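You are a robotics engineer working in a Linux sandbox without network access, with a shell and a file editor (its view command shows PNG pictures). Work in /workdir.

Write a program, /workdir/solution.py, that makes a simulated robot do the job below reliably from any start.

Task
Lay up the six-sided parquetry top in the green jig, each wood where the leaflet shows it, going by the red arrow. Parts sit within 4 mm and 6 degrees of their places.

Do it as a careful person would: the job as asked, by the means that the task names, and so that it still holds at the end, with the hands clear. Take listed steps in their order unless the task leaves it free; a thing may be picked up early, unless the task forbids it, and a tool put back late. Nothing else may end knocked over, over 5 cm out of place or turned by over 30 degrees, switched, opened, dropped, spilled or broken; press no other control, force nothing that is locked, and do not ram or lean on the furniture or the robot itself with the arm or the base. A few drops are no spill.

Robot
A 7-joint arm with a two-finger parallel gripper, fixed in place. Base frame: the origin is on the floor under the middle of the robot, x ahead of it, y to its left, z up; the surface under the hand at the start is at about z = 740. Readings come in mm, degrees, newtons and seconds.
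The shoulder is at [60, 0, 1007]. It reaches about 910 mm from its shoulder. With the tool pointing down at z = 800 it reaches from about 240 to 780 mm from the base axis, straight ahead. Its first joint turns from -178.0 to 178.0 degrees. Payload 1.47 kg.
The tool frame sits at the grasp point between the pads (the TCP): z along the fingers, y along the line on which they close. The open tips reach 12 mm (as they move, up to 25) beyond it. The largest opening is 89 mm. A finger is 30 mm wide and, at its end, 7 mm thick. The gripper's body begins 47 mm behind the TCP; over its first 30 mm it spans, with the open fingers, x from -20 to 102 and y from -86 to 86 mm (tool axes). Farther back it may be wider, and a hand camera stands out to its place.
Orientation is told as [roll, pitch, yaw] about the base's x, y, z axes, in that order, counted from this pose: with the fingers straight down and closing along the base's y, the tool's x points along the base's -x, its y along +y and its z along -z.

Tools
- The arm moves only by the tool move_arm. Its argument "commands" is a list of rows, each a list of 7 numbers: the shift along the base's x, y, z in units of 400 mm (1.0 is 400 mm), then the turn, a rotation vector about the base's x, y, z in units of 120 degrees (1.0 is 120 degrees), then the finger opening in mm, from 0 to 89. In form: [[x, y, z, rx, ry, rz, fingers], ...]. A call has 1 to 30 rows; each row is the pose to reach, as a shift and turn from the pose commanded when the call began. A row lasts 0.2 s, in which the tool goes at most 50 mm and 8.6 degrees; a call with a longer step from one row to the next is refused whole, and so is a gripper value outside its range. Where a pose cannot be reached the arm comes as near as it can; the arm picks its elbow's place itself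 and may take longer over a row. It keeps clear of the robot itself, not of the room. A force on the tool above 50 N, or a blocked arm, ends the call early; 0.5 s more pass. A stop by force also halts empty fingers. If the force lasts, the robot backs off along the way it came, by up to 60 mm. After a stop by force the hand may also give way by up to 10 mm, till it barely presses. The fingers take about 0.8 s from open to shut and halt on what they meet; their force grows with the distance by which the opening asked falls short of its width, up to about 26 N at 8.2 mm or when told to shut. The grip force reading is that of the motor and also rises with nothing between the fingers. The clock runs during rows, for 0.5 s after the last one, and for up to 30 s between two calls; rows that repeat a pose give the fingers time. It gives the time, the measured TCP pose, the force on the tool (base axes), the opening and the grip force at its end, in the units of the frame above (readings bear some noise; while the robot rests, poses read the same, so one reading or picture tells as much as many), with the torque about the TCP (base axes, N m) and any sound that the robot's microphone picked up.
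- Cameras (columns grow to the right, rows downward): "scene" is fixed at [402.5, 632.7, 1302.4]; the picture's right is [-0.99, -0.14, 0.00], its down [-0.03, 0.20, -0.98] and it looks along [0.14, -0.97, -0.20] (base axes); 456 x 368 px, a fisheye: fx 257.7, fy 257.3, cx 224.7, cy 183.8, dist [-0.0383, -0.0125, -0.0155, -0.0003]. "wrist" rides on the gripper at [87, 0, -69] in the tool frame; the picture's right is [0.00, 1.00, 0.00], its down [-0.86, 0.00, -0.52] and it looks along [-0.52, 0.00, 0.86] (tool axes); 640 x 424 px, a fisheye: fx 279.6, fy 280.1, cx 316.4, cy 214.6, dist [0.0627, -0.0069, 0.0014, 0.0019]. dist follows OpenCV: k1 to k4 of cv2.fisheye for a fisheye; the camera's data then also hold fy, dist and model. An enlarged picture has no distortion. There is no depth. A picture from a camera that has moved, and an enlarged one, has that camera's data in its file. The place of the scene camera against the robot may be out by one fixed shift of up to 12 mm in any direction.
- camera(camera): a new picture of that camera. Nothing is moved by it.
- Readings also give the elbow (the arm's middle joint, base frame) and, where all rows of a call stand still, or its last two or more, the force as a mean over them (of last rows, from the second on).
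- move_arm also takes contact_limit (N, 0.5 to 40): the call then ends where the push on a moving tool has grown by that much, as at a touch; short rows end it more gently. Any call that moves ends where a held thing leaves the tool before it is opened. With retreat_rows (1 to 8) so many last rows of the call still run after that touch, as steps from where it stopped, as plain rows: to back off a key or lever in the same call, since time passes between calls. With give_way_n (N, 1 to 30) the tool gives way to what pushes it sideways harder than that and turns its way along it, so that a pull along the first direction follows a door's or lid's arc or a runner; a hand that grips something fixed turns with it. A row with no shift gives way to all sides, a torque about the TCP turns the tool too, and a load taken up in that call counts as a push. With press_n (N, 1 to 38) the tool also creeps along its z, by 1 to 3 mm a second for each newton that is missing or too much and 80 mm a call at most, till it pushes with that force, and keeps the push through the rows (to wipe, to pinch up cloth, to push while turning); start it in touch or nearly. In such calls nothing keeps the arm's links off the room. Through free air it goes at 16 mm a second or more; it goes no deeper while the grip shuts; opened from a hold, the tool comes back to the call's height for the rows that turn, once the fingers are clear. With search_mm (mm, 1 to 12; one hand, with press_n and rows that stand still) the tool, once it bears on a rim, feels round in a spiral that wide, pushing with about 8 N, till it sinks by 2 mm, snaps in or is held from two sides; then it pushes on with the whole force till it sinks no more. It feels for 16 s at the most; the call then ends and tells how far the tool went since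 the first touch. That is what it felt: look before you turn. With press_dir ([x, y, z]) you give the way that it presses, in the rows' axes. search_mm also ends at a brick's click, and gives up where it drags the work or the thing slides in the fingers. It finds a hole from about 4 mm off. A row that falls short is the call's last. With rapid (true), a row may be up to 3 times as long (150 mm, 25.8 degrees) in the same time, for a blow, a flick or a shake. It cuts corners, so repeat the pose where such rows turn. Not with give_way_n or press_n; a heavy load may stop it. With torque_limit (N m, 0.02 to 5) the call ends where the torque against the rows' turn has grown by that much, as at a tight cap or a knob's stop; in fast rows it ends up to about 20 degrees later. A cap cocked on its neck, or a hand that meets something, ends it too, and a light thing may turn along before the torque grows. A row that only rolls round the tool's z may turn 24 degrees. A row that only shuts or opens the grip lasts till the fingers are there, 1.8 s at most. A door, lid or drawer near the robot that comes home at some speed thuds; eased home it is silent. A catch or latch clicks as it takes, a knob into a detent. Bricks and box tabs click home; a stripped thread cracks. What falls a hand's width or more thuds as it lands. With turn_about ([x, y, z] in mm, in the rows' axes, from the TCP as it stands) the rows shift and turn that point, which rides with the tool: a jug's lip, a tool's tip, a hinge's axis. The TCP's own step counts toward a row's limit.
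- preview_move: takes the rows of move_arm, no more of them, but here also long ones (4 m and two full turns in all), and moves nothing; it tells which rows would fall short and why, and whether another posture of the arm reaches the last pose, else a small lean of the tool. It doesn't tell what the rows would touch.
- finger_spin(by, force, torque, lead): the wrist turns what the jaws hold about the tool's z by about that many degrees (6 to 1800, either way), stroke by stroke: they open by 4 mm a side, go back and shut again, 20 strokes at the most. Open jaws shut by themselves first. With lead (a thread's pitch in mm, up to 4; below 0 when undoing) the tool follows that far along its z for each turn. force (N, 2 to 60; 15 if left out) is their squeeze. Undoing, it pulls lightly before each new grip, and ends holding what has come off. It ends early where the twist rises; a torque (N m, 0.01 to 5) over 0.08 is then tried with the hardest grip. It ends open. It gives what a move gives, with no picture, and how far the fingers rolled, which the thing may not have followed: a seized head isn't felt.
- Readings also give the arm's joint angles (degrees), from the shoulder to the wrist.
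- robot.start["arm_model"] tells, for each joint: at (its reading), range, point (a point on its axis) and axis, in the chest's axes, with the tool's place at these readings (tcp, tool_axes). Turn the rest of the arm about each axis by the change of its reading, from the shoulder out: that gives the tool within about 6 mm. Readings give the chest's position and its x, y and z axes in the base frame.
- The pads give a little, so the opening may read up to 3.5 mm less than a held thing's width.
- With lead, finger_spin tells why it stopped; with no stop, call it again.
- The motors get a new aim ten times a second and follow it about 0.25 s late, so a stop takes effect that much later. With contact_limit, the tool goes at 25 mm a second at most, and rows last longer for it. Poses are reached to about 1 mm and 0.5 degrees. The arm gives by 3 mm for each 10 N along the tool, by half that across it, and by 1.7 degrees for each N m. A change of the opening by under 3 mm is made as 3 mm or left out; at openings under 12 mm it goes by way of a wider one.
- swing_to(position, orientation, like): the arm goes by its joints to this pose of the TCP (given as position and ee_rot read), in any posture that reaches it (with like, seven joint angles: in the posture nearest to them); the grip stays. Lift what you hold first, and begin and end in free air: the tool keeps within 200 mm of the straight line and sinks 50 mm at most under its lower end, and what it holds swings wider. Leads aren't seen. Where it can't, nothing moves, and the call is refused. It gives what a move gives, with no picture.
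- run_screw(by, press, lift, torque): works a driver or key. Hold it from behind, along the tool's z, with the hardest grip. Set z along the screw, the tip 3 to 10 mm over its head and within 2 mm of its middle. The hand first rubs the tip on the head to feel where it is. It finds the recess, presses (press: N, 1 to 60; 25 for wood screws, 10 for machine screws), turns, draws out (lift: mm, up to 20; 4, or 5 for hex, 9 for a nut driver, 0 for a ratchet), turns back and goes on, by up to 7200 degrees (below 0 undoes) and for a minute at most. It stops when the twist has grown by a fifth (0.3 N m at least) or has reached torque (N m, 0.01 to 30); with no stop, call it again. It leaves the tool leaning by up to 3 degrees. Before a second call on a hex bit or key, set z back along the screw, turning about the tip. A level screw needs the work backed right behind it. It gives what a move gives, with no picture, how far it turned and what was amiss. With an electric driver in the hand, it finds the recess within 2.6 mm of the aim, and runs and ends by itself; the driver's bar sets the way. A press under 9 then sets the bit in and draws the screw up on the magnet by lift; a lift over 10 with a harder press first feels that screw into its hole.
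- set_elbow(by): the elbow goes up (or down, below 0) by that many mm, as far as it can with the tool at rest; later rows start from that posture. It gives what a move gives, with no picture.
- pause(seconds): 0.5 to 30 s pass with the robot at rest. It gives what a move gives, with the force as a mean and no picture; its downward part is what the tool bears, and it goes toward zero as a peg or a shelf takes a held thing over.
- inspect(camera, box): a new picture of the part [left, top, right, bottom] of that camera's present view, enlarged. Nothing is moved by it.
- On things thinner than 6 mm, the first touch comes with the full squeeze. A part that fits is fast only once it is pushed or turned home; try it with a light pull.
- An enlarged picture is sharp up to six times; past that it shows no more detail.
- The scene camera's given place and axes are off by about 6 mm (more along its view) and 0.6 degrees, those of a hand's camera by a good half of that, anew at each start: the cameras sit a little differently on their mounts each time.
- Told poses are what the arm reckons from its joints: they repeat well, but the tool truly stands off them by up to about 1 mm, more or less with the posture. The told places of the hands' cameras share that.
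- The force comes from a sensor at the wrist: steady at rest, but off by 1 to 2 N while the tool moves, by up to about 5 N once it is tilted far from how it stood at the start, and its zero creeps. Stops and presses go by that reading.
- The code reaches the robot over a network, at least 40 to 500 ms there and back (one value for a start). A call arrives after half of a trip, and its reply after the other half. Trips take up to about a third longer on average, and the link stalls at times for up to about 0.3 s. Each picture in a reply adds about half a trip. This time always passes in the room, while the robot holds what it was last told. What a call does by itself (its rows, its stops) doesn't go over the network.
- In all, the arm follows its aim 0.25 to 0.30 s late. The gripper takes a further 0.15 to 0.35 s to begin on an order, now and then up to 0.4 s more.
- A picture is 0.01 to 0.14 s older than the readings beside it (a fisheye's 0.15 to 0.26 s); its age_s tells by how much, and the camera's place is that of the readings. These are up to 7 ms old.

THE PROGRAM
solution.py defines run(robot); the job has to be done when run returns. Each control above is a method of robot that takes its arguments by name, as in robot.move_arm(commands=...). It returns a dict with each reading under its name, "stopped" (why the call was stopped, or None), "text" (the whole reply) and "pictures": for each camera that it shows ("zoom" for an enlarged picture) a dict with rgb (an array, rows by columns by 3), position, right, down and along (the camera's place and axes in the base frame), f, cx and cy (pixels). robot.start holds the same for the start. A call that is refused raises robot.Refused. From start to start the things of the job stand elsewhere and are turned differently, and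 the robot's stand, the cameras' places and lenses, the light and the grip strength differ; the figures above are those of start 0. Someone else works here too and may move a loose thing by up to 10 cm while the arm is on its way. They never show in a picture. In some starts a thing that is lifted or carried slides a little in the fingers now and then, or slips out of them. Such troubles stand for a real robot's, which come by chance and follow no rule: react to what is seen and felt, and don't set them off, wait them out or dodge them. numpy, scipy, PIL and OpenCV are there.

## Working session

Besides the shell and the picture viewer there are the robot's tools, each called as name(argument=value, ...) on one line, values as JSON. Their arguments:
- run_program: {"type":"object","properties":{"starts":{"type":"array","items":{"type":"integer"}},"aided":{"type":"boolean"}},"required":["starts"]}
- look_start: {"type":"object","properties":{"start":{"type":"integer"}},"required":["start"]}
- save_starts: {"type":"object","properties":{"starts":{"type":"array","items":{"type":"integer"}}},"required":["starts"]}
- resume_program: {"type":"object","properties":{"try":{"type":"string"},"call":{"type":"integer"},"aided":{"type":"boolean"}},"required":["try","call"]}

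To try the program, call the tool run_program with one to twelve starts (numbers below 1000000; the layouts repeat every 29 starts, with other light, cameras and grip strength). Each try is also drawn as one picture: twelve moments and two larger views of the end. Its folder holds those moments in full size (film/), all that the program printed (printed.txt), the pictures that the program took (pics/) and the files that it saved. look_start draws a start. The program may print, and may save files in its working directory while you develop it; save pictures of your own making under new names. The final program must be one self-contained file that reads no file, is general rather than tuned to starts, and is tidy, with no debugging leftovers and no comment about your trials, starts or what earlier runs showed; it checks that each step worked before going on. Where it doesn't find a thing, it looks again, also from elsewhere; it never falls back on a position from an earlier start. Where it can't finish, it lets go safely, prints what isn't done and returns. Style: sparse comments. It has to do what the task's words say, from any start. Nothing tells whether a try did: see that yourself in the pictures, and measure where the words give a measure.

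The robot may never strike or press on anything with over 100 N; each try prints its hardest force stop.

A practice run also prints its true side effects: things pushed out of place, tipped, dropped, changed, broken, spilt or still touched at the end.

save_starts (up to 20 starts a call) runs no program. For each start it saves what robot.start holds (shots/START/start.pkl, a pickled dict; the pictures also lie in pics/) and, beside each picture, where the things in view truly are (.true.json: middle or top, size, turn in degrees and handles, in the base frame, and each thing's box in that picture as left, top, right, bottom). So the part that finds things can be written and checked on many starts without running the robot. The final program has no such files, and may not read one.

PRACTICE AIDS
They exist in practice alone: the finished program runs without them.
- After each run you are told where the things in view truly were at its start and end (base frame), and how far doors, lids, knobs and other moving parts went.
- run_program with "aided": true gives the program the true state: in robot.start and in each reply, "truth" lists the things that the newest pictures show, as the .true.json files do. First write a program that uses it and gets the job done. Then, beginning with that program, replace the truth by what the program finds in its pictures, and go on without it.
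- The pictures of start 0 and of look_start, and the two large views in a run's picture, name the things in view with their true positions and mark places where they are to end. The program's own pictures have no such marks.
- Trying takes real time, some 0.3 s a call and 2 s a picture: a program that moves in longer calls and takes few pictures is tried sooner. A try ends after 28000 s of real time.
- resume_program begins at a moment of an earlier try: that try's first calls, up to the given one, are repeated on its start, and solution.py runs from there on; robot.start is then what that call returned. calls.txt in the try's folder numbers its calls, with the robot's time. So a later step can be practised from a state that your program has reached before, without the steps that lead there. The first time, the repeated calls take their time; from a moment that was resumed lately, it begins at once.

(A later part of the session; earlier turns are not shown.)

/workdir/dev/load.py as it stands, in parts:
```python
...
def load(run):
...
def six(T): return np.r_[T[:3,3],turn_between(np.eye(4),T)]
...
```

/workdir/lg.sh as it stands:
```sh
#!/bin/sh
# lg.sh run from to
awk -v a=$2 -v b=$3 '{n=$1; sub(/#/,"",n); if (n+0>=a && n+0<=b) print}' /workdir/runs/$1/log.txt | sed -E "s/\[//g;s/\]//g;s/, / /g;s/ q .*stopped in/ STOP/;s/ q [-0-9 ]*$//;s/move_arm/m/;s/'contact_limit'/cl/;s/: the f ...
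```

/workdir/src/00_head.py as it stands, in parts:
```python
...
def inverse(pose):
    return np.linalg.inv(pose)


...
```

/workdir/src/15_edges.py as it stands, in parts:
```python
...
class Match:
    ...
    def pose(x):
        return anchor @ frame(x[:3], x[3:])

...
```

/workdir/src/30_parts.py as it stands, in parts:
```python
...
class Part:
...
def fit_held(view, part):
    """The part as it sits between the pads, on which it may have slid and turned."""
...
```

```bash
cd /workdir && grep -E "LAID|calibrated|MOVE.*tidy|err " runs/014_start80/log.txt | sed -E 's/:[0-9.]+:[0-9.]+//g' | cut -c1-330 | awk 'NR<=3 || NR>18' | head -70; ls runs/014_start80
```

```text
#21 calibrated [1.03, -2.2, -1.96] [525.21, 99.99, 749.1] -0.24 0.95
#78 err [-0.41, 0.36] [0.21, 0.24, -0.37] jig [0.03, -0.04] low 0.5
#87 LAID s-0.6,-0.3,-0.1
#267 LAID s-1.0,-0.7,0.1 s-0.6,-0.5,-0.1 s-1.3,0.3,0.1 s-1.1,0.1,0.1 s-1.5,-0.1,-0.1 s-1.8,-0.4,-0.5 m0.6,-0.6,0.2 m-0.3,-0.5,1.3 m0.5,-1.0,-0.4
#278 err [0.25, 0.32] [0.12, 0.07, 0.23] jig [0.65, -0.52] low 10.5
#287 LAID s-1.0,-0.6,0.1 s-0.5,-0.6,-0.1 s-1.2,-0.0,-0.2 s-1.0,0.2,0.1 s-1.4,-0.2,-0.1 s-1.8,-0.5,-0.3 m0.7,-0.7,-0.1 m-0.1,-0.2,1.3 m0.6,-1.1,-0.2 m0.2,0.7,-0.3
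#298 err [0.44, -0.03] [-0.08, -0.21, -0.08] jig [0.31, 0.37] low 10.5
#307 LAID s-1.1,-0.9,0.1 s-0.8,-0.7,-0.1 s-1.3,-0.1,-0.2 s-1.2,0.1,0.3 s-1.6,-0.2,0.1 s-2.1,-0.7,0.1 m0.8,0.3,0.2 m-1.1,-0.1,0.9 m0.6,-1.2,-0.4 m0.1,0.7,-0.3 c0.8,0.6,1.6
#308 MOVE cherry tidy 23 [559.13, 42.33, 759.1, 0.0, 0.0, 31.37] r 501 lean 0.0 open 0
#316 LAID s-1.0,-0.8,0.3 s-0.7,-0.6,-0.1 s-1.2,-0.1,-0.2 s-1.2,0.1,0.1 s-1.4,-0.1,-0.2 s-2.2,-0.7,0.2 m1.0,0.4,0.2 m-1.0,-0.2,0.9 m0.6,-1.1,-0.2 m0.1,0.7,-0.3 c0.6,1.1,1.6
#317 MOVE cherry tidy 23 [558.67, 42.62, 759.1, 0.0, 0.0, 31.37] r 501 lean 0.0 open 0
#325 LAID s-1.1,-0.5,0.1 s-0.7,-0.3,-0.1 s-1.3,0.1,-0.1 s-1.0,0.3,-0.1 s-1.5,-0.0,0.1 s-1.8,-0.3,-0.0 m1.3,0.4,0.2 m-0.7,-0.4,0.7 m0.5,-1.1,-0.2 m0.0,1.0,-0.6 c0.4,0.8,1.3
#326 MOVE cherry tidy 23 [558.63, 42.31, 759.1, 0.0, 0.0, 31.02] r 501 lean 0.0 open 0
#334 LAID s-1.1,-0.8,0.3 s-0.8,-0.6,-0.1 s-1.4,-0.1,-0.1 s-1.0,0.1,-0.1 s-1.6,-0.2,0.1 s-2.1,-0.5,0.2 m1.1,0.5,0.4 m-1.0,-0.2,0.9 m0.6,-1.1,-0.4 m0.1,0.7,-0.3 c0.6,0.8,0.7
#345 err [0.25, 0.18] [-0.1, -0.25, -0.14] jig [-0.09, 0.49] low 11.0
#354 LAID s-1.1,-0.8,0.3 s-0.6,-0.5,-0.1 s-1.3,-0.0,-0.0 s-1.1,0.0,0.1 s-1.6,-0.0,0.1 s-1.9,-0.7,-0.0 m1.1,0.5,0.4 m0.0,0.9,-0.4 m1.0,-0.4,-0.2 m0.1,0.7,-0.3 c0.8,1.0,0.7 c-1.7,-1.2,-0.2
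#355 MOVE cherry tidy 23 [559.96, 121.25, 759.1, -0.0, 0.0, -150.45] r 515 lean 0.0 open 0
#363 LAID s-1.0,-0.7,0.1 s-0.7,-0.4,-0.1 s-1.3,-0.1,-0.2 s-1.1,0.3,0.1 s-1.5,-0.2,0.1 s-1.9,-0.5,-0.2 m1.1,0.4,0.4 m-0.2,0.9,-0.1 m1.0,-0.5,-0.4 m0.2,0.8,-0.3 c0.7,0.9,0.7 c-1.6,-1.5,-0.2
#364 MOVE cherry tidy 23 [559.67, 121.47, 759.1, -0.0, 0.0, -150.45] r 514 lean 0.0 open 0
#372 LAID s-1.0,-0.7,0.1 s-0.6,-0.5,-0.1 s-1.3,-0.0,-0.1 s-1.1,0.1,0.1 s-1.5,-0.1,-0.1 s-2.0,-0.6,-0.2 m1.0,0.5,0.4 m-0.2,0.7,-0.1 m1.3,0.0,-0.6 m0.1,0.9,-0.3 c0.8,0.9,0.9 c-0.5,-1.6,-0.2
#373 MOVE cherry tidy 23 [558.92, 42.58, 759.1, 0.0, 0.0, 30.67] r 501 lean 0.0 open 0
#381 LAID s-1.0,-0.7,0.1 s-0.7,-0.4,-0.1 s-1.3,-0.1,-0.1 s-1.0,0.2,0.1 s-1.4,-0.2,-0.0 s-1.9,-0.5,-0.2 m1.1,0.4,0.4 m-0.2,0.8,-0.1 m1.1,0.1,-0.6 m0.1,0.8,-0.3 c0.8,1.3,0.9 c-0.6,-1.6,-0.4
#382 MOVE cherry tidy 23 [558.82, 42.9, 759.1, 0.0, 0.0, 30.67] r 501 lean 0.0 open 0
#390 LAID s-0.9,-0.8,0.1 s-0.6,-0.6,-0.1 s-1.3,-0.0,-0.1 s-1.1,0.1,0.1 s-1.5,-0.3,-0.1 s-2.1,-0.7,-0.0 m1.1,0.5,0.4 m-0.2,0.9,-0.1 m1.4,0.0,-0.6 m0.1,0.7,-0.3 c0.4,0.9,0.9 c-0.7,-1.6,-0.4
#391 MOVE cherry tidy 23 [558.87, 121.11, 759.1, -0.0, 0.0, -150.66] r 513 lean 0.0 open 0
#399 LAID s-1.0,-0.7,0.1 s-0.8,-0.6,0.2 s-1.2,-0.1,-0.1 s-1.0,0.1,0.1 s-1.6,-0.2,0.1 s-2.0,-0.6,-0.0 m1.2,0.6,0.4 m-0.1,0.9,-0.1 m1.3,0.3,-0.4 m0.1,0.8,-0.3 c0.4,0.9,0.7 c-0.5,-1.9,-0.1
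#410 err [-0.01, 0.25] [0.21, 0.19, -0.24] jig [0.37, -0.04] low 10.5
#419 LAID s-1.0,-0.8,0.1 s-0.7,-0.5,-0.1 s-1.1,-0.1,-0.3 s-1.1,0.1,0.3 s-1.5,-0.2,-0.1 s-1.9,-0.6,-0.2 m0.5,-0.9,-0.1 m-0.2,0.8,0.1 m1.4,0.2,-0.4 m-0.1,0.6,-0.1 c0.4,0.3,-0.1 c-0.4,-1.8,-0.1 c-2.1,-0.4,1.8
#420 MOVE cherry tidy 21 [493.03, 81.99, 759.1, -0.0, 0.0, -148.49] r 441 lean 0.0 open 0
#428 LAID s-1.0,-0.8,0.1 s-0.6,-0.5,-0.1 s-1.3,-0.1,-0.1 s-1.1,0.2,0.1 s-1.5,-0.1,-0.0 s-2.1,-0.7,-0.0 m0.1,-1.2,0.2 m-0.2,0.9,-0.1 m1.4,0.2,-0.4 m-0.1,0.5,-0.1 c0.9,0.0,0.6 c-0.5,-2.0,-0.1 c-1.5,0.3,1.5
#429 MOVE cherry tidy 23 [558.5, 121.3, 759.1, -0.0, 0.0, -150.31] r 513 lean 0.0 open 0
#437 LAID s-1.0,-0.6,0.1 s-0.7,-0.5,-0.1 s-1.3,-0.0,-0.1 s-1.0,0.2,0.1 s-1.4,-0.1,-0.0 s-2.1,-0.5,-0.0 m0.1,-1.2,0.4 m-0.2,0.8,-0.1 m1.4,0.5,-0.4 m-0.0,0.6,-0.1 c0.8,0.0,0.6 c-0.4,-2.2,-0.1 c-1.4,0.3,1.8
#438 MOVE cherry tidy 23 [558.36, 121.43, 759.1, -0.0, 0.0, -150.31] r 513 lean 0.0 open 0
#446 LAID s-1.0,-0.6,0.1 s-0.7,-0.5,-0.1 s-1.3,0.0,-0.1 s-1.1,0.3,0.1 s-1.5,-0.1,0.1 s-2.0,-0.5,-0.0 m0.2,-1.3,0.2 m-0.1,0.7,-0.1 m1.5,0.5,-0.4 m-0.1,0.7,-0.1 c0.9,0.1,0.6 c-0.4,-2.1,-0.3 c-1.6,0.3,1.5
#447 MOVE cherry tidy 23 [558.38, 121.38, 759.1, -0.0, 0.0, -150.52] r 513 lean 0.0 open 0
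#455 LAID s-1.0,-0.7,0.1 s-0.6,-0.5,-0.1 s-1.3,-0.1,-0.1 s-1.2,0.2,0.1 s-1.5,-0.2,-0.1 s-2.0,-0.6,-0.0 m0.1,-1.2,0.2 m-0.2,0.8,-0.1 m1.5,0.4,-0.4 m-0.0,0.6,-0.1 c0.9,-0.0,0.6 c-0.1,-1.5,0.1 c-1.5,0.3,1.8
#466 err [0.3, 0.07] [-0.03, -0.2, 0.03] jig [0.27, -0.18] low 11.0
#475 LAID s-0.9,-0.6,0.1 s-0.7,-0.5,-0.1 s-1.3,-0.1,-0.1 s-1.2,0.2,0.3 s-1.4,-0.1,-0.1 s-2.0,-0.7,-0.0 m0.2,-1.1,0.4 m-0.0,0.9,-0.4 m0.6,-1.4,-0.4 m0.2,0.3,0.4 c1.0,0.1,0.6 c-0.9,-0.2,0.4 c-1.6,0.3,1.8 c0.1,-0.5,0.2
#476 MOVE maple tidy 23 [526.82, 139.6, 759.1, -0.0, -0.0, 89.34] r 487 lean 0.0 open 0
#484 LAID s-0.9,-0.8,0.1 s-0.6,-0.6,-0.1 s-1.3,-0.1,0.1 s-1.1,0.1,-0.0 s-1.4,-0.3,-0.1 s-2.0,-0.7,-0.0 m0.0,-1.1,0.4 m-0.0,1.0,-0.1 m0.7,-1.6,-0.4 m0.0,0.3,0.1 c0.7,-0.1,0.6 c-1.0,0.0,0.1 c-1.3,0.4,1.4 c0.1,-0.5,0.2
#485 MOVE maple tidy 23 [526.94, 139.62, 759.1, -0.0, -0.0, 89.34] r 487 lean 0.0 open 0
#493 LAID s-1.0,-0.7,-0.1 s-0.8,-0.5,-0.1 s-1.3,-0.1,0.1 s-1.2,0.1,0.2 s-1.5,-0.3,-0.1 s-1.9,-0.7,-0.2 m-0.0,-1.2,0.2 m0.0,0.9,-0.4 m0.8,-0.2,-0.4 m0.1,0.4,0.1 c0.7,-0.1,0.4 c-1.0,0.1,0.1 c-1.5,0.3,1.6 c0.3,-0.4,0.2
#504 err [-0.03, -0.55] [-0.13, -0.01, 0.17] jig [-0.06, 1.13] low 10.5
#513 LAID s-1.1,-0.8,0.3 s-0.6,-0.8,-0.1 s-1.3,-0.2,0.1 s-1.1,-0.0,0.1 s-1.4,-0.2,-0.4 s-2.1,-0.7,-0.0 m-0.8,-0.2,0.2 m-0.1,1.0,-0.1 m1.1,-0.3,-0.4 m-0.0,0.3,0.2 c0.8,-0.2,0.2 c-1.5,-0.4,0.4 c-1.3,0.1,1.8 c0.0,-0.6,0.2 w0.4,-1.0,0.7
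#514 MOVE cherry tidy 21 [492.54, 81.22, 759.1, -0.0, 0.0, -148.42] r 440 lean 0.0 open 0
#522 LAID s-1.0,-0.8,0.3 s-0.7,-0.6,0.1 s-1.5,-0.2,0.1 s-1.1,0.1,0.1 s-1.6,-0.3,0.1 s-2.2,-0.7,-0.0 m-0.8,-0.4,0.4 m-0.2,1.0,-0.1 m1.6,-0.2,-0.8 m-0.1,0.2,0.2 c0.7,-0.2,0.2 c-1.4,-0.4,0.4 c-1.5,-0.9,1.7 c0.1,-0.6,0.4 w0.2,-1.1,0.3
#523 MOVE cherry tidy 21 [492.24, 82.16, 759.1, -0.0, 0.0, -148.56] r 440 lean 0.0 open 0
#531 LAID s-1.1,-0.9,0.3 s-0.8,-0.7,0.1 s-1.4,-0.2,-0.1 s-1.1,0.0,0.1 s-1.6,-0.2,0.1 s-2.2,-0.7,-0.0 m-0.7,-0.5,0.2 m-0.1,1.1,-0.1 m1.7,-0.1,-0.8 m-0.0,0.2,0.2 c0.8,-0.3,0.4 c-1.4,-0.5,0.1 c-1.6,-0.9,1.7 c0.2,-0.5,0.4 w0.2,-1.2,0.4
#532 MOVE cherry tidy 21 [492.34, 82.26, 759.1, -0.0, 0.0, -148.56] r 440 lean 0.0 open 0
#540 LAID s-1.0,-0.9,0.3 s-0.7,-0.6,-0.1 s-1.2,-0.3,-0.1 s-1.1,0.0,0.3 s-1.5,-0.3,-0.1 s-1.9,-0.8,-0.0 m-0.8,-0.5,0.2 m-0.0,1.1,-0.1 m1.6,-0.1,-0.8 m0.1,0.0,0.4 c0.9,-0.3,0.4 c-1.4,-0.3,0.4 c-1.2,-0.5,1.1 c0.1,-0.6,0.4 w0.2,-1.1,0.6
#551 err [0.48, -0.02] [-0.2, -0.05, 0.06] jig [0.47, -0.2] low 10.5
#560 LAID s-1.1,-0.8,0.3 s-0.8,-0.6,0.1 s-1.2,-0.1,-0.1 s-1.2,0.2,0.1 s-1.5,-0.2,-0.1 s-2.0,-0.6,-0.0 m-0.3,-1.0,0.2 m-0.3,1.0,-0.1 m1.6,-0.1,-0.8 m-0.0,0.2,0.4 c0.7,-0.1,0.2 c-1.2,-0.4,0.4 c-1.5,-0.7,0.8 c0.2,-0.6,0.4 w1.3,-0.6,0.8 w-0.2,0.7,-0.8
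#561 MOVE cherry tidy 21 [492.31, 81.95, 759.1, -0.0, 0.0, -149.4] r 440 lean 0.0 open 0
#569 LAID s-1.0,-0.8,0.3 s-0.7,-0.7,0.1 s-1.3,-0.2,-0.1 s-1.1,0.1,0.1 s-1.5,-0.3,0.1 s-2.1,-0.7,-0.0 m-0.4,-1.0,0.4 m-0.2,1.0,-0.1 m1.5,-0.1,-1.0 m0.0,0.2,0.4 c0.7,-0.2,0.2 c-1.4,-0.4,0.4 c-1.4,-0.2,0.8 c0.2,-0.5,0.4 w1.3,-0.5,0.6 w0.0,0.6,-0.3
#580 err [0.52, 0.37] [-0.07, 0.08, 0.2] jig [0.37, -0.67] low 10.5
#589 LAID s-1.0,-0.9,0.1 s-0.8,-0.7,-0.0 s-1.4,-0.2,0.1 s-1.2,0.0,0.3 s-1.5,-0.4,-0.1 s-2.1,-0.7,-0.0 m-0.5,-1.0,0.1 m-0.1,1.0,0.1 m1.6,-0.1,-0.6 m0.1,-0.0,0.4 c0.6,-0.3,0.2 c-1.2,-0.3,0.4 c-0.6,0.5,-0.3 c-0.2,-0.8,0.2 w-0.2,-1.4,0.9 w0.1,0.2,-0.3 w0.2,-0.0,-0.8
#600 err [0.12, 0.22] [0.04, -0.12, 0.16] jig [0.06, -0.25] low 11.0
#609 LAID s-0.9,-0.9,0.1 s-0.7,-0.6,-0.0 s-1.3,-0.2,-0.1 s-1.1,0.1,0.1 s-1.5,-0.3,-0.1 s-2.2,-0.7,0.2 m-0.4,-1.0,0.3 m-0.2,1.1,-0.1 m1.4,0.2,0.1 m0.2,0.1,0.4 c0.7,-0.2,0.0 c-0.9,0.2,0.6 c-0.7,0.6,-0.6 c-0.5,-0.8,-0.0 w0.8,-0.1,0.7 w0.1,0.4,-0.1 w-0.4,-0.4,-0.2 w-0.2,-0.7,0.1
calls.pkl
calls.txt
film
film.png
log.txt
pics
printed.txt
solution.py
```

```bash
cd /workdir && cat dev/v1.py dev/load.py; for r in runs/01[34]_*; do echo $r $(grep calibrated $r/log.txt | cut -c1-100) tidy=$(grep -c ' tidy ' $r/log.txt); done
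```

```text
exec(open('/workdir/dev/load.py').read())
ims=[]
for a in sys.argv[2:]:
    r,ns=a.split(':');K,V=load(r)
    for n in ns.split(','): ims.append(V[int(n)]().rgb)
tile(ims,int(sys.argv[1]))
from scipy.optimize import least_squares
import glob,pickle,json,sys,time
for _f in sorted(glob.glob('/workdir/src/*.py')): exec(compile(open(_f).read(),_f,'exec'))
np.set_printoptions(suppress=True,precision=2,linewidth=170)
def tp(r):
    T=frame(r['position']);T[:3,:3]=Rotation.from_euler('xyz',r['ee_rot'],degrees=True).as_matrix()@np.diag([-1.,1,-1]);return T
def start_view(i):
    s=pickle.load(open(f'/workdir/shots/{i}/start.pkl','rb'))
    return View(s['pictures']['wrist'],tp(s),s['gripper_width'],inverse(tp(s))@camera_pose(s['pictures']['wrist']),np.eye(4))
def truth(i):
    T={}
    for c in ['scene','wrist']:
        for t in json.load(open(f'/workdir/shots/{i%29}/pics/000_{c}.true.json'))['things']: T[(t['name'],tuple(t['centre']))]=t
    return list(T.values())
def tile(ims,n,path='/tmp/a.png',scale=1):
    h=max(i.shape[0] for i in ims);w=max(i.shape[1] for i in ims)
    ims=[np.pad(np.clip(i,0,255).astype('u1'),((0,h-i.shape[0]),(0,w-i.shape[1]),(0,0))) for i in ims]
    while len(ims)%n: ims.append(ims[0]*0)
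    im=np.vstack([np.hstack(ims[i:i+n]) for i in range(0,len(ims),n)])[:,:,::-1]
    cv2.imwrite(path,cv2.resize(im,None,fx=scale,fy=scale,interpolation=cv2.INTER_AREA if scale<1 else cv2.INTER_CUBIC))
def load(run):
    out=[];f=open(f'/workdir/runs/{run}/calls.pkl','rb');n=0;views={};last=None;v=None
    while True:
        try: name,k,r=pickle.load(f)
        except EOFError: break
        if name=='keep': k['view']=v;out.append(k);continue
        if name!='start': n+=1
        if isinstance(r,str): continue
        if 'position' in r: last=r
        for c,p in r.get('pictures',{}).items():
            if c=='scene': continue
            if name!='start': p=dict(p,rgb=cv2.imdecode(p['rgb'],1))
            else: T0=inverse(tp(r))@camera_pose(p)
            v=Lazy(p,last,r.get('truth'));v.T0=T0;views[n]=v
    return out,views
class Lazy:
    def __init__(s,p,last,truth): s.p,s.last,s.truth=p,last,truth
    def __call__(s,mount=np.eye(4)): return View(s.p,tp(s.last),s.last['gripper_width'],s.T0,mount)
def dbg(*a): print(*[np.round(x,2).tolist() if isinstance(x,(np.ndarray,float,np.floating)) else x for x in a])
def six(T): return np.r_[T[:3,3],turn_between(np.eye(4),T)]
def keep(*a,**k): pass
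def draw(v,ms=(),k=1):
    im=np.ascontiguousarray(cv2.resize(v.rgb,None,fx=k,fy=k).clip(0,255).astype('u1'))
    for m,pose in ms:
        for a,b,w in zip(v.project(apply(pose,m.points)),m.found,m.weight):
            cv2.circle(im,tuple(int(round(((x+.5)*k-.5)*8)) for x in b),9,(255,0,0) if w>.15 else (255,0,255),-1,cv2.LINE_AA,3)
            cv2.circle(im,tuple(int(round(((x+.5)*k-.5)*8)) for x in a),6,(0,255,0),-1,cv2.LINE_AA,3)
    return im
runs/013_start58 #21 calibrated [2.05, -0.5, -6.82] [474.64, 51.02, 749.4] 0.14 0.98 tidy=6
runs/013_start59 #21 calibrated [-0.56, 4.68, -8.1] [474.62, 50.5, 748.9] -0.43 0.98 tidy=13
runs/013_start60 #21 calibrated [0.22, 1.72, -2.98] [424.8, -49.59, 749.0] -0.1 0.98 tidy=8
runs/013_start61 #21 calibrated [-1.63, 0.09, -13.63] [475.46, -49.52, 749.4] 0.0 0.98 tidy=1
runs/013_start63 #21 calibrated [-2.6, 3.7, 2.19] [441.72, 301.19, 749.1] 44.98 0.97 tidy=4
runs/013_start64 #21 calibrated [-2.44, 0.83, -3.54] [441.34, 300.63, 748.8] 45.21 0.97 tidy=4
runs/013_start65 #21 calibrated [4.37, 1.82, -3.06] [406.57, 336.05, 749.1] 45.09 0.99 tidy=4
runs/013_start66 #21 calibrated [0.75, 2.26, 3.57] [405.68, 336.4, 748.4] 44.85 0.99 tidy=7
runs/013_start70 #21 calibrated [0.18, 0.56, 0.1] [474.94, 50.08, 749.0] -0.01 0.99 tidy=3
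runs/013_start71 #21 calibrated [2.56, 0.55, -1.19] [300.45, 441.94, 749.1] 44.87 0.99 tidy=8
runs/013_start72 #21 calibrated [0.36, 1.13, 3.45] [425.67, 50.59, 749.7] 0.04 0.97 tidy=14
runs/013_start73 #21 calibrated [-3.57, -4.0, -5.87] [475.0, -49.67, 749.2] -0.19 0.95 tidy=7
runs/014_start74 #21 calibrated [1.0, -1.29, -0.46] [475.21, 100.74, 749.1] 0.07 0.97 tidy=2
runs/014_start75 #21 calibrated [3.63, 2.12, -0.67] [474.75, 99.77, 748.8] -0.15 0.99 tidy=4
runs/014_start76 #21 calibrated [-0.57, -0.85, -2.72] [406.09, 406.53, 749.2] 45.19 0.99 tidy=18
runs/014_start79 #21 calibrated [-3.55, -2.49, 0.66] [475.12, -149.78, 748.9] 0.12 0.99 tidy=10
runs/014_start80 #21 calibrated [1.03, -2.2, -1.96] [525.21, 99.99, 749.1] -0.24 0.95 tidy=18
runs/014_start81 #21 calibrated [-0.16, -5.72, 0.5] [425.21, 300.31, 749.3] -0.02 0.98 tidy=3
runs/014_start82 #21 calibrated [-0.27, -1.15, 3.65] [442.1, 370.66, 749.5] 45.24 0.94 tidy=7
runs/014_start83 #21 calibrated [-0.33, 0.82, 3.51] [474.61, 49.61, 748.8] 0.0 0.99 tidy=5
runs/014_start84 #21 calibrated [-0.03, 2.97, -3.17] [441.71, 371.07, 748.2] 45.11 0.98 tidy=4
runs/014_start85 #21 calibrated [1.84, -0.26, -3.97] [425.07, 100.29, 749.1] -0.04 0.99 tidy=6
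runs/014_start86 #21 calibrated [1.24, 2.91, -1.57] [370.04, 371.45, 749.0] 45.11 0.99 tidy=2
```

```bash
cd /workdir && for r in runs/01[234]_*; do echo $(basename $r) $(grep LAID $r/log.txt | tail -1 | sed -E 's/:[0-9.]+:[0-9.]+//g' | python3 -c "
import sys,numpy as np
w=sys.stdin.read().split()[2:]
a=np.array([[float(x) for x in q[1:].split(',')] for q in w]); s=np.array([q[0]=='s' for q in w])
print(len(w),'strip x',a[s,0].tolist(),'maxloz %.1f'%np.hypot(a[~s,0],a[~s,1]).max(),'ang %.1f'%abs(a[:,2]).max())") ; done; grep -E "held|err |in |LAID" runs/014_start80/log.txt | sed -E 's/:[0-9.]+:[0-9.]+//g' | grep '^#' | head -26 | cut -c1-200
```

```text
012_start0
012_start1
012_start2 4 strip x [-2.6] maxloz 1.6 ang 0.4
012_start3 10 strip x [2.6, -0.2, 1.5] maxloz 1.4 ang 1.0
012_start5
012_start6 7 strip x [-1.0, -0.7, -1.4] maxloz 1.9 ang 0.8
012_start7
012_start8 7 strip x [0.7, -0.2, -0.3, -0.3, -0.8] maxloz 5.4 ang 3.6
013_start58 18 strip x [0.1, -0.4, -0.4, 0.2, 0.3, 0.6] maxloz 1.6 ang 0.4
013_start59 18 strip x [-0.1, 1.0, 0.0, -0.4, 0.6, 1.5] maxloz 1.1 ang 1.4
013_start60 18 strip x [0.2, -0.4, -0.2, -0.0, 0.0, -0.0] maxloz 1.2 ang 1.3
013_start61 18 strip x [0.0, -0.0, 0.5, 0.3, -0.3, 0.2] maxloz 0.9 ang 0.4
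013_start63 18 strip x [-0.3, -0.3, -0.2, -0.1, -0.0, -0.1] maxloz 1.8 ang 1.0
013_start64 18 strip x [0.2, 0.1, 0.1, -0.3, 0.2, -0.1] maxloz 1.1 ang 0.7
013_start65 18 strip x [-0.3, -0.4, -0.2, 0.1, -0.0, 0.3] maxloz 1.8 ang 0.6
013_start66 18 strip x [0.4, -0.9, -0.2, -0.4, 0.4, 1.2] maxloz 0.8 ang 0.8
013_start70 18 strip x [-0.1, -0.5, -0.2, -0.1, 0.7, -0.0] maxloz 2.2 ang 0.6
013_start71 18 strip x [0.6, 0.1, -0.4, -0.8, 0.5, 0.5] maxloz 0.9 ang 0.9
013_start72 18 strip x [-0.2, 0.7, 0.8, -0.3, -1.0, -1.2] maxloz 1.8 ang 1.3
013_start73 18 strip x [0.2, 0.5, 0.2, 0.3, -0.3, 1.0] maxloz 1.3 ang 0.4
014_start74 18 strip x [0.3, -0.1, 0.0, -0.3, 0.3, 0.2] maxloz 1.2 ang 0.8
014_start75 18 strip x [-0.0, -0.5, 0.1, -0.4, -0.1, -0.6] maxloz 1.2 ang 0.8
014_start76 18 strip x [0.0, -0.2, -0.0, 0.1, 0.1, -0.1] maxloz 1.4 ang 0.9
014_start79 18 strip x [0.4, -0.6, 0.6, 0.3, -0.3, 0.1] maxloz 1.1 ang 1.0
014_start80 18 strip x [-0.9, -0.7, -1.3, -1.1, -1.5, -2.2] maxloz 1.4 ang 0.7
014_start81 18 strip x [-0.2, -0.1, -0.3, -0.1, -0.4, 0.2] maxloz 1.1 ang 0.4
014_start82 18 strip x [-0.1, -0.3, -0.2, -0.2, -0.1, -0.2] maxloz 1.0 ang 0.9
014_start83 18 strip x [0.3, 0.1, 0.0, -0.2, 0.4, -0.2] maxloz 2.2 ang 0.9
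014_start84 18 strip x [-0.0, -0.4, -0.1, -0.2, -0.0, -0.4] maxloz 1.1 ang 0.5
014_start85 18 strip x [0.2, -0.2, 0.1, -0.4, -0.1, -0.2] maxloz 1.1 ang 0.4
014_start86 18 strip x [0.3, -0.3, -0.0, -0.3, 0.1, 0.1] maxloz 1.3 ang 0.6
#76 held [-0.77, -0.0, 0.29, -0.0, -0.2, 0.37] 0.87
#78 err [-0.41, 0.36] [0.21, 0.24, -0.37] jig [0.03, -0.04] low 0.5
#79 in [0.4, -0.43, 0.53] [-0.22, -0.01, 0.13] [0.4, -0.2, 0.0] [0.03, 0.06, -0.01]
#87 LAID s-0.6,-0.3,-0.1
#96 held [-0.43, -0.04, 0.28, -0.03, 0.04, 0.16] 0.92
#98 err [0.0, 0.36] [-0.13, -0.14, 0.0] jig [0.01, -0.21] low 0.5
#99 in [0.2, 0.36, 0.94] [-0.13, -0.14, 0.0] [0.4, 0.2, 0.0] [-0.03, 0.05, 0.0]
#107 LAID s-1.0,-0.1,0.1 s0.2,-0.2,-0.2
#116 held [-0.19, 0.05, -0.11, 0.23, -0.2, 0.39] 0.83
#118 err [0.42, 0.02] [0.02, 0.02, -0.22] jig [-0.29, -0.09] low 0.5
#119 in [0.32, -0.08, 0.53] [0.02, 0.02, 0.18] [0.4, 0.1, 0.0] [-0.01, 0.02, -0.02]
#127 LAID s-0.9,-0.3,0.1 s-0.2,-0.3,0.0 s-0.8,0.0,-0.1
#136 held [-0.42, -0.03, -0.05, 0.08, -0.12, 0.22] 0.87
#138 err [-0.13, 0.02] [-0.17, -0.08, -0.09] jig [0.57, -0.19] low 0.5
#139 in [0.37, -0.18, 1.07] [-0.17, -0.08, -0.09] [0.2, 0.1, -0.3] [-0.01, 0.04, 0.0]
#147 LAID s-0.9,-0.3,0.1 s-0.2,-0.5,0.0 s-0.9,-0.1,-0.1 s-0.0,-0.0,0.2
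#165 held [-0.82, -0.01, -0.4, 0.13, 0.32, 0.27] 0.88
#167 err [0.23, -0.52] [0.23, -0.22, -0.34] jig [0.19, -0.3] low 0.5
#168 in [0.06, 0.24, 1.23] [-0.07, 0.18, 0.26] [0.3, -0.2, -0.2] [0.04, 0.04, 0.0]
#176 LAID s-0.9,-0.3,0.1 s-0.2,-0.4,0.0 s-1.1,-0.0,0.3 s-0.0,-0.0,-0.1 s0.1,0.0,-0.0
#198 held [-2.15, 0.23, 2.79, 0.23, -1.6, 0.07] 0.7
#200 err [0.53, -0.44] [-0.15, -0.06, 0.19] jig [0.31, 0.12] low 0.5
#201 in [-0.17, 0.26, 0.45] [-0.15, -0.06, 0.19] [0.4, -0.3, 0.4] [0.04, 0.05, 0.0]
#209 LAID s-0.8,-0.8,-0.1 s-0.6,-0.6,0.0 s-1.5,0.2,0.1 s-1.1,0.2,0.1 s-1.5,-0.1,-0.0 s-2.4,-0.5,0.8
#218 held [-0.65, 0.19, 0.14, 0.41, -0.36, 0.13] 0.89
#220 err [0.35, 0.4] [-0.08, 0.06, -0.01] jig [0.58, -0.39] low 0.5Traceback (most recent call last):
  File "<string>", line 5, in <module>
    print(len(w),'strip x',a[s,0].tolist(),'maxloz %.1f'%np.hypot(a[~s,0],a[~s,1]).max(),'ang %.1f'%abs(a[:,2]).max())
                                                         ~~~~~~~~~~~~~~~~~~~~~~~~~~~~~^^
    return umr_maximum(a, axis, None, out, keepdims, initial, where)
ValueError: zero-size array to reduction operation maximum which has no identity
Traceback (most recent call last):
  File "<string>", line 5, in <module>
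    print(len(w),'strip x',a[s,0].tolist(),'maxloz %.1f'%np.hypot(a[~s,0],a[~s,1]).max(),'ang %.1f'%abs(a[:,2]).max())
                                                         ~~~~~~~~~~~~~~~~~~~~~~~~~~~~~^^
ValueError: zero-size array to reduction operation maximum which has no identity
Traceback (most recent call last):
  File "<string>", line 5, in <module>
    print(len(w),'strip x',a[s,0].tolist(),'maxloz %.1f'%np.hypot(a[~s,0],a[~s,1]).max(),'ang %.1f'%abs(a[:,2]).max())
                                                         ~~~~~~~~~~~~~~~~~~~~~~~~~~~~~^^
ValueError: zero-size array to reduction operation maximum which has no identity
Traceback (most recent call last):
  File "<string>", line 5, in <module>
    print(len(w),'strip x',a[s,0].tolist(),'maxloz %.1f'%np.hypot(a[~s,0],a[~s,1]).max(),'ang %.1f'%abs(a[:,2]).max())
                           ~^^^^^
IndexError: arrays used as indices must be of integer (or boolean) type
```

```bash
cd /workdir && cat dev/t28.py dev/t29.py dev/t30.py; ./lg.sh 014_start80 177 202 200
```

```text
exec(open('/workdir/dev/load.py').read())
ims=[]
for a in sys.argv[1:]:
    r,ns=a.split(':');K,V=load(r);M=[k for k in K if k['tag']=='cal'][-1]['M']
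    for k in K:
        if k['tag']=='held' and str(k['n']) in ns.split(','):
            v=k['view'](M);p=fit_held(v,Part(k['kind'],k['P']))
            t=min(k['view'].truth or [None],key=lambda t:t and np.linalg.norm(t['centre']-p.pose[:3,3]))
            print(k['n'],p.merit,p.pose[:3,3],yaw_of(p.pose),slant(p.pose),t and (t['centre'],t['yaw'],t['tilt']))
            ims.append(draw(v,[(bevel_matcher(v,p.shape)(p.pose,0.4),p.pose)]))
tile(ims,2)
import glob,re,sys,numpy as np
np.set_printoptions(suppress=True,precision=2,linewidth=170)
for d in sorted(sum([glob.glob('/workdir/runs/'+a+'*') for a in sys.argv[1:]],[])):
    H=np.array([[float(x) for x in re.findall(r'-?[\d.]+',l)] for l in open(d+'/log.txt') if re.match(r'#\d+ held',l)])
    m=np.median(H[:,1:],0);print(d[-11:],m,'dev',abs(H[:,1:7]-m[:6]).max(0),'min',H[:,7].min())
exec(open('/workdir/dev/load.py').read())
import multiprocessing as mp
cv2.setNumThreads(1)
H=sum([pickle.load(open(f,'rb')) for f in sorted(glob.glob('/workdir/dev/held_*.pkl'))],[])
H=[h for h in H if h['truth'] and (h['kind']=='strip')==(sys.argv[1]=='strip')]
def one(i):
    h=H[i];v=View(h['p'],tp(h['last']),h['last']['gripper_width'],h['T0'],h['M'])
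    t=min(h['truth'],key=lambda t:np.linalg.norm(t['centre']-h['P'][:3,3]))
    if np.linalg.norm(t['centre']-h['P'][:3,3])>15: return None
    if np.linalg.norm(t['centre']-h['P'][:3,3])<1.5 and i%4: return None
    p=fit_held(v,Part(h['kind'],h['P']))
    e=(p.pose[:3,3]-t['centre'])@v.tool[:3,:3]
    return int(h['r'][:3]),int(h['r'].split('start')[1]),h['n'],p.merit,*e,wrap(yaw_of(p.pose)-t['yaw'],180),slant(p.pose)-min(t['tilt'],180-t['tilt']),*six(inverse(v.tool)@p.pose@inverse(h['P'])@v.tool)
if __name__=='__main__':
    t0=time.time();E=np.array([e for e in mp.Pool(2).map(one,range(len(H)),1) if e]);print(len(E),time.time()-t0)
    print('rms',np.sqrt((E[:,4:9]**2).mean(0)),'merit',np.percentile(E[:,3],[0,5,25,50]))
    print(E[(abs(E[:,4:6]).max(1)>1.4)|(abs(E[:,6])>1.7)|(abs(E[:,7:9]).max(1)>1.3)|(E[:,3]<0.78)])
177 m 16  351.1 838.2 -229.6 837.4 0.2 31.7 135.2 F 0.2 -0.4 0.5 T 0.07 0.04 0.01 w 79.9 0.1
178 camera  
179 m 4  354.2 833.1 -252.9 840.6 -0.1 44.2 119.9 F 0.0 0.2 1.1 T 0.09 0.05 -0.01 w 79.9 0.1
180 camera  
#180 MOVE strip rake 60 808.57 -199.6 750.1 -0.0 -0.0 89.3 r 775 lean 44.0 open 18.0
181 m 4  357.7 833.0 -253.6 807.9 0.0 44.1 120.0 F -0.2 0.0 0.9 T 0.09 0.02 0.0 w 18.1 0.0
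182 m 6 {cl: 4} 359.9 832.7 -253.6 779.8 0.0 44.1 120.0 F -0.3 -0.2 1.0 T 0.11 0.01 0.04 w 18.1 0.0
183 m 20 {cl: 9} 366.2 765.4 -136.2 780.7 0.0 44.1 120.0 F -0.1 -0.3 1.8 T 0.08 0.03 0.01 w 18.1 0.0
#183 pushed -0.54 135.0
184 m 1  367.3 767.7 -142.1 779.9 0.0 44.0 120.1 F -0.1 0.1 0.8 T 0.07 0.02 0.0 w 18.1 0.0
185 m 3  368.9 767.8 -142.3 839.8 0.0 43.6 120.2 F -0.4 0.0 1.1 T 0.11 0.02 0.02 w 18.1 0.0
186 m 9  371.6 706.2 -128.6 914.5 0.0 20.1 168.7 F 0.2 0.4 1.2 T -0.05 0.07 -0.03 w 88.8 0.1
187 camera  
188 m 20  377.7 769.9 -114.5 834.1 0.0 -10.0 40.0 F 0.4 -0.2 0.1 T 0.03 0.05 0.01 w 79.5 0.1
189 camera  
190 m 3  380.2 763.4 -120.9 835.5 0.0 0.1 40.3 F 0.3 -0.2 0.3 T 0.03 0.04 0.0 w 79.5 0.0
191 camera  
#191 MOVE strip lay 40 772.42 -112.93 750.1 -0.0 -0.0 40.27 r 721 lean 0.0 open 35.5
192 m 4  383.3 763.2 -121.0 803.8 0.1 -0.3 40.4 F 0.3 0.1 0.1 T -0.01 0.03 0.0 w 35.5 0.1
193 m 6 {cl: 4} 385.4 763.7 -120.4 775.0 0.2 0.2 40.4 F 0.5 0.0 0.4 T 0.0 0.07 0.0 w 35.5 0.1
194 m 2  387.2 763.7 -120.4 775.0 0.1 0.2 40.4 F 0.4 0.0 0.5 T 0.03 0.07 0.0 w 21.5 27.9
195 m 3  388.9 763.1 -120.9 821.6 0.0 0.0 40.4 F -0.7 0.1 0.5 T -0.03 -0.13 -0.01 w 21.5 28.2
196 m 8  391.6 595.4 45.3 826.7 -0.2 -0.1 59.6 F 0.2 0.0 -0.3 T 0.01 0.03 -0.01 w 21.5 27.7
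197 m 2  392.9 596.3 44.9 818.2 -0.2 -0.1 59.6 F 0.2 -0.2 0.0 T 0.03 0.02 0.0 w 21.5 28.4
198 inspect 248 134 372 369 
#198 held -2.15 0.23 2.79 0.23 -1.6 0.07 0.7
199 camera  
#199 sight 116 0.84
200 m 3  396.3 596.2 42.7 809.0 0.1 1.7 60.1 F 0.4 -0.1 0.2 T 0.01 0.06 0.0 w 21.5 27.6
#200 err 0.53 -0.44 -0.15 -0.06 0.19 jig 0.31 0.12 low 0.5
201 m 11 {cl: 10} 399.4 595.5 43.4 787.6 0.1 1.7 60.1 F 0.4 -0.3 0.4 T 0.04 0.05 0.0 w 21.5 27.3
#201 in -0.17 0.26 0.45 -0.15 -0.06 0.19 0.4 -0.3 0.4 0.04 0.05 0.0
202 m 2 {cl: 3} 400.7 595.9 42.9 787.6 0.2 1.7 60.0 F -0.3 0.3 0.5 T 0.05 0.07 -0.03 w 21.5 27.9
```

```bash
cd /workdir && python3 dev/t28.py 014_start80:165,198; ./lg.sh 014_start80 202 210 200; ls dev/*.pkl; cat dev/mk_held.py 2>/dev/null
```

```text
165 0.8737994016690285 [523.58  11.28 792.79] -0.47753282684986403 0.19624713152299839 ([523.0, 12.0, 793.0], 0.0, 0)
198 0.8711620217288616 [602.49  55.1  793.59] 59.35806965165111 0.3660739062866581 ([602.0, 56.0, 793.0], 60.0, 1)
202 m 2 {cl: 3} 400.7 595.9 42.9 787.6 0.2 1.7 60.0 F -0.3 0.3 0.5 T 0.05 0.07 -0.03 w 21.5 27.9
203 m 2  402.4 597.2 42.5 787.6 0.2 1.7 60.0 F 0.3 -0.1 0.3 T 0.02 0.03 0.0 w 25.5 0.1
204 m 2  403.7 596.7 42.2 814.1 0.2 1.7 60.0 F 0.4 -0.3 0.7 T 0.05 0.04 0.0 w 25.5 0.1
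205 m 3  405.2 602.2 55.3 811.2 0.1 0.0 60.1 F 0.3 0.0 0.5 T -0.01 0.04 0.0 w 0.0 22.8
206 m 8 {cl: 4} 407.8 601.9 55.1 793.4 0.1 0.0 60.1 F -0.1 0.2 0.9 T -0.01 0.02 0.0 w 0.0 23.1 STOP row 8
#206 seat 0.1
207 m 2  409.3 601.6 55.7 833.3 0.1 0.0 60.1 F 0.0 -0.2 0.5 T 0.04 0.01 0.0 w 0.0 22.9
208 m 4  411.0 546.0 133.1 888.7 -0.4 15.0 59.5 F 0.7 0.1 0.7 T 0.01 0.07 -0.02 w 88.4 0.1
209 inspect 168 10 469 311 
#209 sight 271 1.0
#209 LAID s-0.8,-0.8,-0.1:0.6:0.7 s-0.6,-0.6,0.0:0.6:0.6 s-1.5,0.2,0.1:0.6:0.7 s-1.1,0.2,0.1:0.6:0.9 s-1.5,-0.1,-0.0:0.6:0.8 s-2.4,-0.5,0.8:0.5:0.9
210 m 21  417.4 343.5 -246.3 834.0 0.4 -0.2 -163.4 F 0.6 0.3 0.2 T -0.03 0.08 0.0 w 79.5 0.0
dev/cal007.pkl
dev/held_011.pkl
dev/held_012.pkl
dev/held_013.pkl
dev/stray_012.pkl
dev/stray_013.pkl
dev/tones_a.pkl
dev/top.pkl
```

View /tmp/a.png

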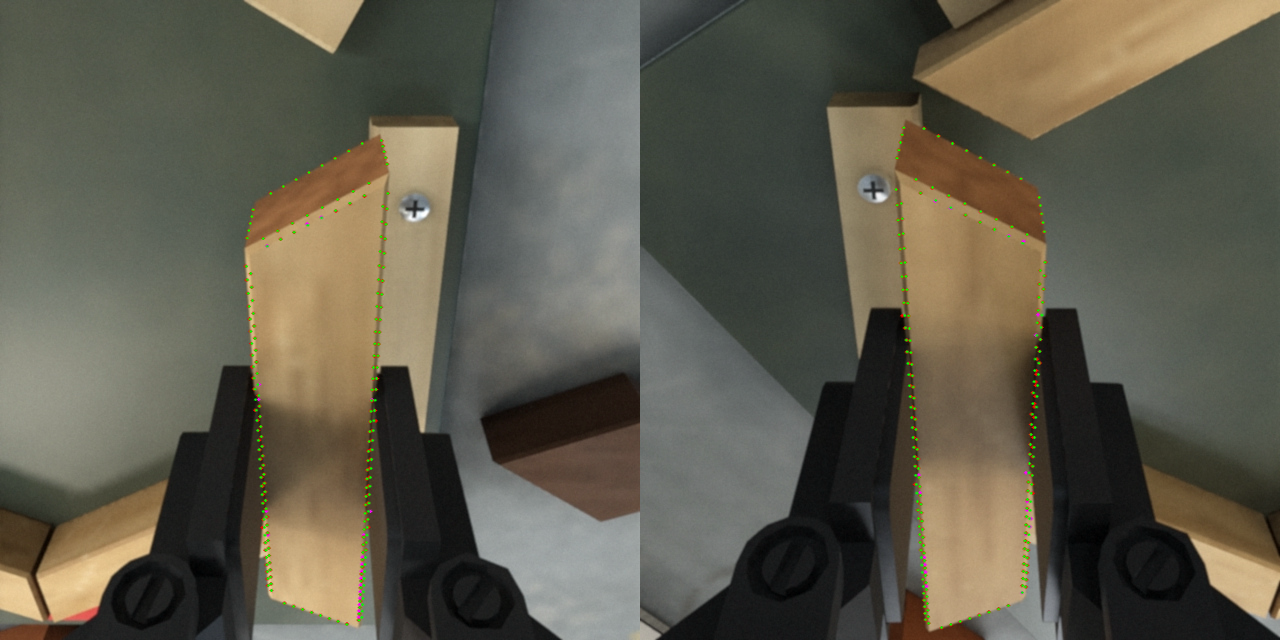

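```bash
cd /workdir && ls runs/014_start80/pics | head -80 | tr '\n' ' '; ls runs/014_start80/pics | wc -l; ls dev | tr '\n' ' '; diff <(sed -n '/^def fit_held/,/^def clearest/p' runs/014_start80/solution.py) <(sed -n '/^def fit_held/,/^def clearest/p' src/30_parts.py); grep -l held_ dev/*.py
```

```text
000_scene.json 000_scene.png 000_wrist.json 000_wrist.png 002_wrist.json 002_wrist.png 009_zoom.json 009_zoom.png 011_zoom.json 011_zoom.png 014_zoom.json 014_zoom.png 016_zoom.json 016_zoom.png 019_zoom.json 019_zoom.png 022_zoom.json 022_zoom.png 024_zoom.json 024_zoom.png 027_zoom.json 027_zoom.png 030_wrist.json 030_wrist.png 031_zoom.json 031_zoom.png 034_wrist.json 034_wrist.png 036_wrist.json 036_wrist.png 039_wrist.json 039_wrist.png 041_wrist.json 041_wrist.png 044_wrist.json 044_wrist.png 062_wrist.json 062_wrist.png 065_zoom.json 065_zoom.png 067_zoom.json 067_zoom.png 069_zoom.json 069_zoom.png 086_wrist.json 086_wrist.png 088_wrist.json 088_wrist.png 097_zoom.json 097_zoom.png 098_wrist.json 098_wrist.png 109_zoom.json 109_zoom.png 112_wrist.json 112_wrist.png 120_zoom.json 120_zoom.png 121_wrist.json 121_wrist.png 133_zoom.json 133_zoom.png 135_wrist.json 135_wrist.png 143_zoom.json 143_zoom.png 144_wrist.json 144_wrist.png 156_zoom.json 156_zoom.png 158_wrist.json 158_wrist.png 166_zoom.json 166_zoom.png 167_wrist.json 167_wrist.png 178_zoom.json 178_zoom.png 181_wrist.json 181_wrist.png 274
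cal007.pkl chaos.py ed.py far.py held_011.pkl held_012.pkl held_013.pkl load.py meas.py mk_stray.py mk_top.py rec.py rel.py stray_012.pkl stray_013.pkl t1.py t10.py t11.py t12.py t13.py t14.py t15.py t16.py t17.py t18.py t19.py t2.py t20.py t21.py t22.py t23.py t24.py t25.py t26.py t27.py t28.py t29.py t3.py t30.py t4.py t5.py t6.py t7.py t8.py t9.py tid.py tones_a.pkl top.pkl v1.py x1.py x2.py x3.py xlib.py dev/t18.py
dev/t19.py
dev/t20.py
dev/t30.py
```

```bash
cd /workdir && cat dev/t18.py | head -20; cat > dev/t31.py <<'EOF'
exec(open('/workdir/dev/load.py').read())
r,n=sys.argv[1].split(':');K,V=load(r);M=[k for k in K if k['tag']=='cal'][-1]['M']
k=[k for k in K if k['tag']=='held' and k['n']==int(n)][0]
v=k['view'](M)
f=min((f for f in glob.glob(f'/workdir/runs/{r}/pics/*zoom.png') if cv2.imread(f).shape==v.rgb.shape),key=lambda f:abs(cv2.imread(f)[:,:,::-1]-v.rgb).mean())
v.rgb=cv2.imread(f)[:,:,::-1].astype(np.float32);print(f)
_c=clearest
def clearest(parts):
    parts=list(parts)
    for p in sorted(parts,key=lambda p:-p.merit)[:27]: print('  ',round(p.merit,2),six(inverse(v.tool)@p.pose@inverse(k['P'])@v.tool))
    print();return _c(parts)
fit_held(v,Part(k['kind'],k['P']))
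EOF
python3 dev/t31.py 014_start80:198
```

```text
exec(open('/workdir/dev/load.py').read())
H=[]
for r in sorted(glob.glob('/workdir/runs/'+sys.argv[1]+'*')):
    r=r.split('/')[-1];K,V=load(r)
    s=int(r.split('start')[1]); T=truth(s)
    M=[k for k in K if k['tag']=='cal'][-1]['M']
    out={}
    for k in K:
        if k['tag']=='held':
            z=k['view'];H.append(dict(r=r,n=k['n'],P=k['P'],kind=k['kind'],p=z.p,last={a:b for a,b in z.last.items() if a!='pictures'},T0=z.T0,truth=z.truth,M=M))
        if k['tag']=='tone':
            t=min(T,key=lambda t:np.linalg.norm(np.array(t['centre'])[:2]-k['P'][:2,3]))
            if np.linalg.norm(np.array(t['centre'])[:2]-k['P'][:2,3])<4:
                v=k['view']()
                c=np.median(v.colours(apply(k['P'],LOZENGE.face)),axis=0)
                out.setdefault(t['name'],[]).append((k['t'][1],k['t'][2],k['t'][0]+k['t'][2],warmth(c),redness(c),lightness(c)))
    for n,a in sorted(out.items()):
        a=np.array(a);print(r,n[:6],len(a),a.min(0),a.max(0))
pickle.dump(H,open('/workdir/dev/held_'+sys.argv[1]+'.pkl','wb'))
/workdir/runs/014_start80/pics/235_zoom.png
   0.65 [-2.15  0.14  2.64 -0.22 -1.47  0.12]
   0.63 [-1.2   0.49  1.11  0.48 -0.58  0.17]
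   0.62 [-1.09  0.41  1.08  0.12 -0.66  0.16]
   0.59 [ 8.16 -0.2   0.29 -2.25 -4.07 -0.36]
   0.56 [-1.49  0.28  1.58 -0.05 -0.79  0.17]
   0.49 [-12.33   0.47   1.75   0.75   3.83   0.72]
   0.48 [ 8.91  0.22  2.36 -0.2  -6.14 -0.51]
   0.47 [ 0.35  1.    1.23  2.01 -2.41 -0.02]
   0.45 [ 6.94  0.46  2.43  0.63 -0.5   0.22]
   0.43 [-11.2    0.28   0.13   0.35   4.28   0.25]
   0.41 [ 9.87  0.18  0.59 -1.01 -7.56 -0.75]
   0.37 [ 0.15  0.23  1.61 -0.57 -4.84 -0.24]
   0.34 [-0.7   0.71  0.14  0.67 -9.92 -0.94]
   0.33 [4.69 0.36 2.02 0.25 7.37 1.15]
   0.32 [-11.6    0.63   0.13   0.68   4.73   0.72]
   0.31 [ 2.04  0.27 -0.13 -0.85 -7.57 -0.75]
   0.31 [  7.26   0.21   3.85   0.43 -11.35  -1.14]
   0.29 [ 4.04  0.06  3.01 -0.34  8.26  1.29]

   0.69 [-2.47  0.13  3.4   0.16 -1.96 -0.01]
   0.68 [-2.39  0.19  3.24  0.29 -1.85  0.01]
   0.68 [-1.92  0.13  2.33 -0.3  -1.32  0.12]
   0.65 [-3.54  0.3   2.    0.2  -0.33  0.21]
   0.64 [-3.65  0.31  2.21  0.27 -0.46  0.2 ]
   0.64 [-3.5   0.3   2.    0.2  -0.37  0.2 ]
   0.64 [-3.64  0.31  2.16  0.28 -0.42  0.2 ]
   0.62 [-3.36  0.24  1.73 -0.1  -0.19  0.23]
   0.6 [-0.86  0.37  3.6   1.03 -2.8  -0.08]
   0.59 [-0.94  0.33  3.74  0.92 -2.89 -0.09]
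   0.59 [-0.8   0.43  3.48  1.17 -2.74 -0.07]
   0.59 [-0.76  0.47  3.39  1.28 -2.65 -0.06]
   0.56 [-0.82  0.43  3.52  1.19 -2.71 -0.07]
   0.53 [-1.39 -0.02  1.12 -0.55 -2.68  0.39]
   0.53 [-0.58 -0.12  0.82 -0.45  0.27 -0.09]
   0.52 [-0.62 -0.02  0.88 -0.2   0.57 -0.07]
   0.5 [-1.57  0.18  2.05 -0.24  0.21  0.26]
   0.5 [-1.52  0.18  1.99 -0.23  0.33  0.27]
   0.48 [-2.5   0.22  3.35  0.45 -2.82 -0.07]
   0.44 [-1.73  0.08  2.22 -0.48 -1.04  0.16]
   0.43 [-0.01  0.09  1.75  0.04 -3.5   0.25]
   0.42 [-2.62 -0.22  4.14 -0.63  0.93  0.38]
   0.41 [-2.73 -0.48  4.48 -1.29  0.18  0.28]
   0.39 [-3.43 -0.03  1.44 -0.28 -3.52  0.25]
   0.37 [-4.98 -0.11  4.72  0.04  0.    0.24]
   0.36 [-3.79  0.19  2.3  -0.02 -1.18  0.13]
   0.36 [-1.15 -0.13  4.67 -0.1   0.1   0.25]

   0.7 [-2.15  0.23  2.79  0.23 -1.6   0.07]
   0.69 [-2.03  0.21  2.64  0.16 -1.52  0.05]
   0.69 [-2.55  0.13  3.53  0.17 -2.04 -0.01]
   0.67 [-2.03  0.16  2.52 -0.14 -1.43  0.11]
   0.67 [-2.02  0.2   2.51  0.01 -1.42  0.1 ]
   0.66 [-3.62  0.3   2.11  0.22 -0.4   0.21]
   0.66 [-3.51  0.29  1.97  0.16 -0.33  0.21]
   0.62 [-0.99  0.29  3.83  0.83 -2.96 -0.09]
   0.62 [-3.76  0.3   2.38  0.31 -0.56  0.19]
   0.61 [-3.72  0.32  2.28  0.31 -0.49  0.2 ]
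   0.59 [-0.92  0.33  3.7   0.93 -2.89 -0.09]
   0.59 [-0.95  0.32  3.76  0.9  -2.91 -0.09]
   0.59 [-0.81  0.43  3.49  1.18 -2.72 -0.07]
   0.59 [-0.91  0.37  3.67  1.03 -2.82 -0.08]
   0.56 [-0.85  0.4   3.57  1.09 -2.8  -0.07]
   0.51 [-1.47  0.14  1.89 -0.41  0.09  0.25]
   0.5 [-1.57  0.17  2.07 -0.26  0.19  0.26]
   0.49 [-2.07  0.11  2.39  0.14 -3.5   0.17]
   0.48 [-2.57  0.2   3.45  0.42 -2.89 -0.08]
   0.47 [-3.61 -0.02  1.77 -0.17 -3.75  0.21]
   0.45 [-2.85 -0.46  4.63 -1.18  0.39  0.3 ]
   0.44 [-0.15  0.01  2.07 -0.22 -3.88  0.23]
   0.43 [-4.17  0.28  2.91  0.53 -2.18 -0.01]
   0.43 [-2.77 -0.38  4.48 -0.97  0.61  0.33]
   0.41 [-3.42 -0.11  5.21  0.16 -1.26  0.12]
   0.38 [-1.65  0.31  5.23  1.53 -1.14  0.11]
   0.37 [-1.92  0.05  5.66  0.87 -2.4  -0.03]
```

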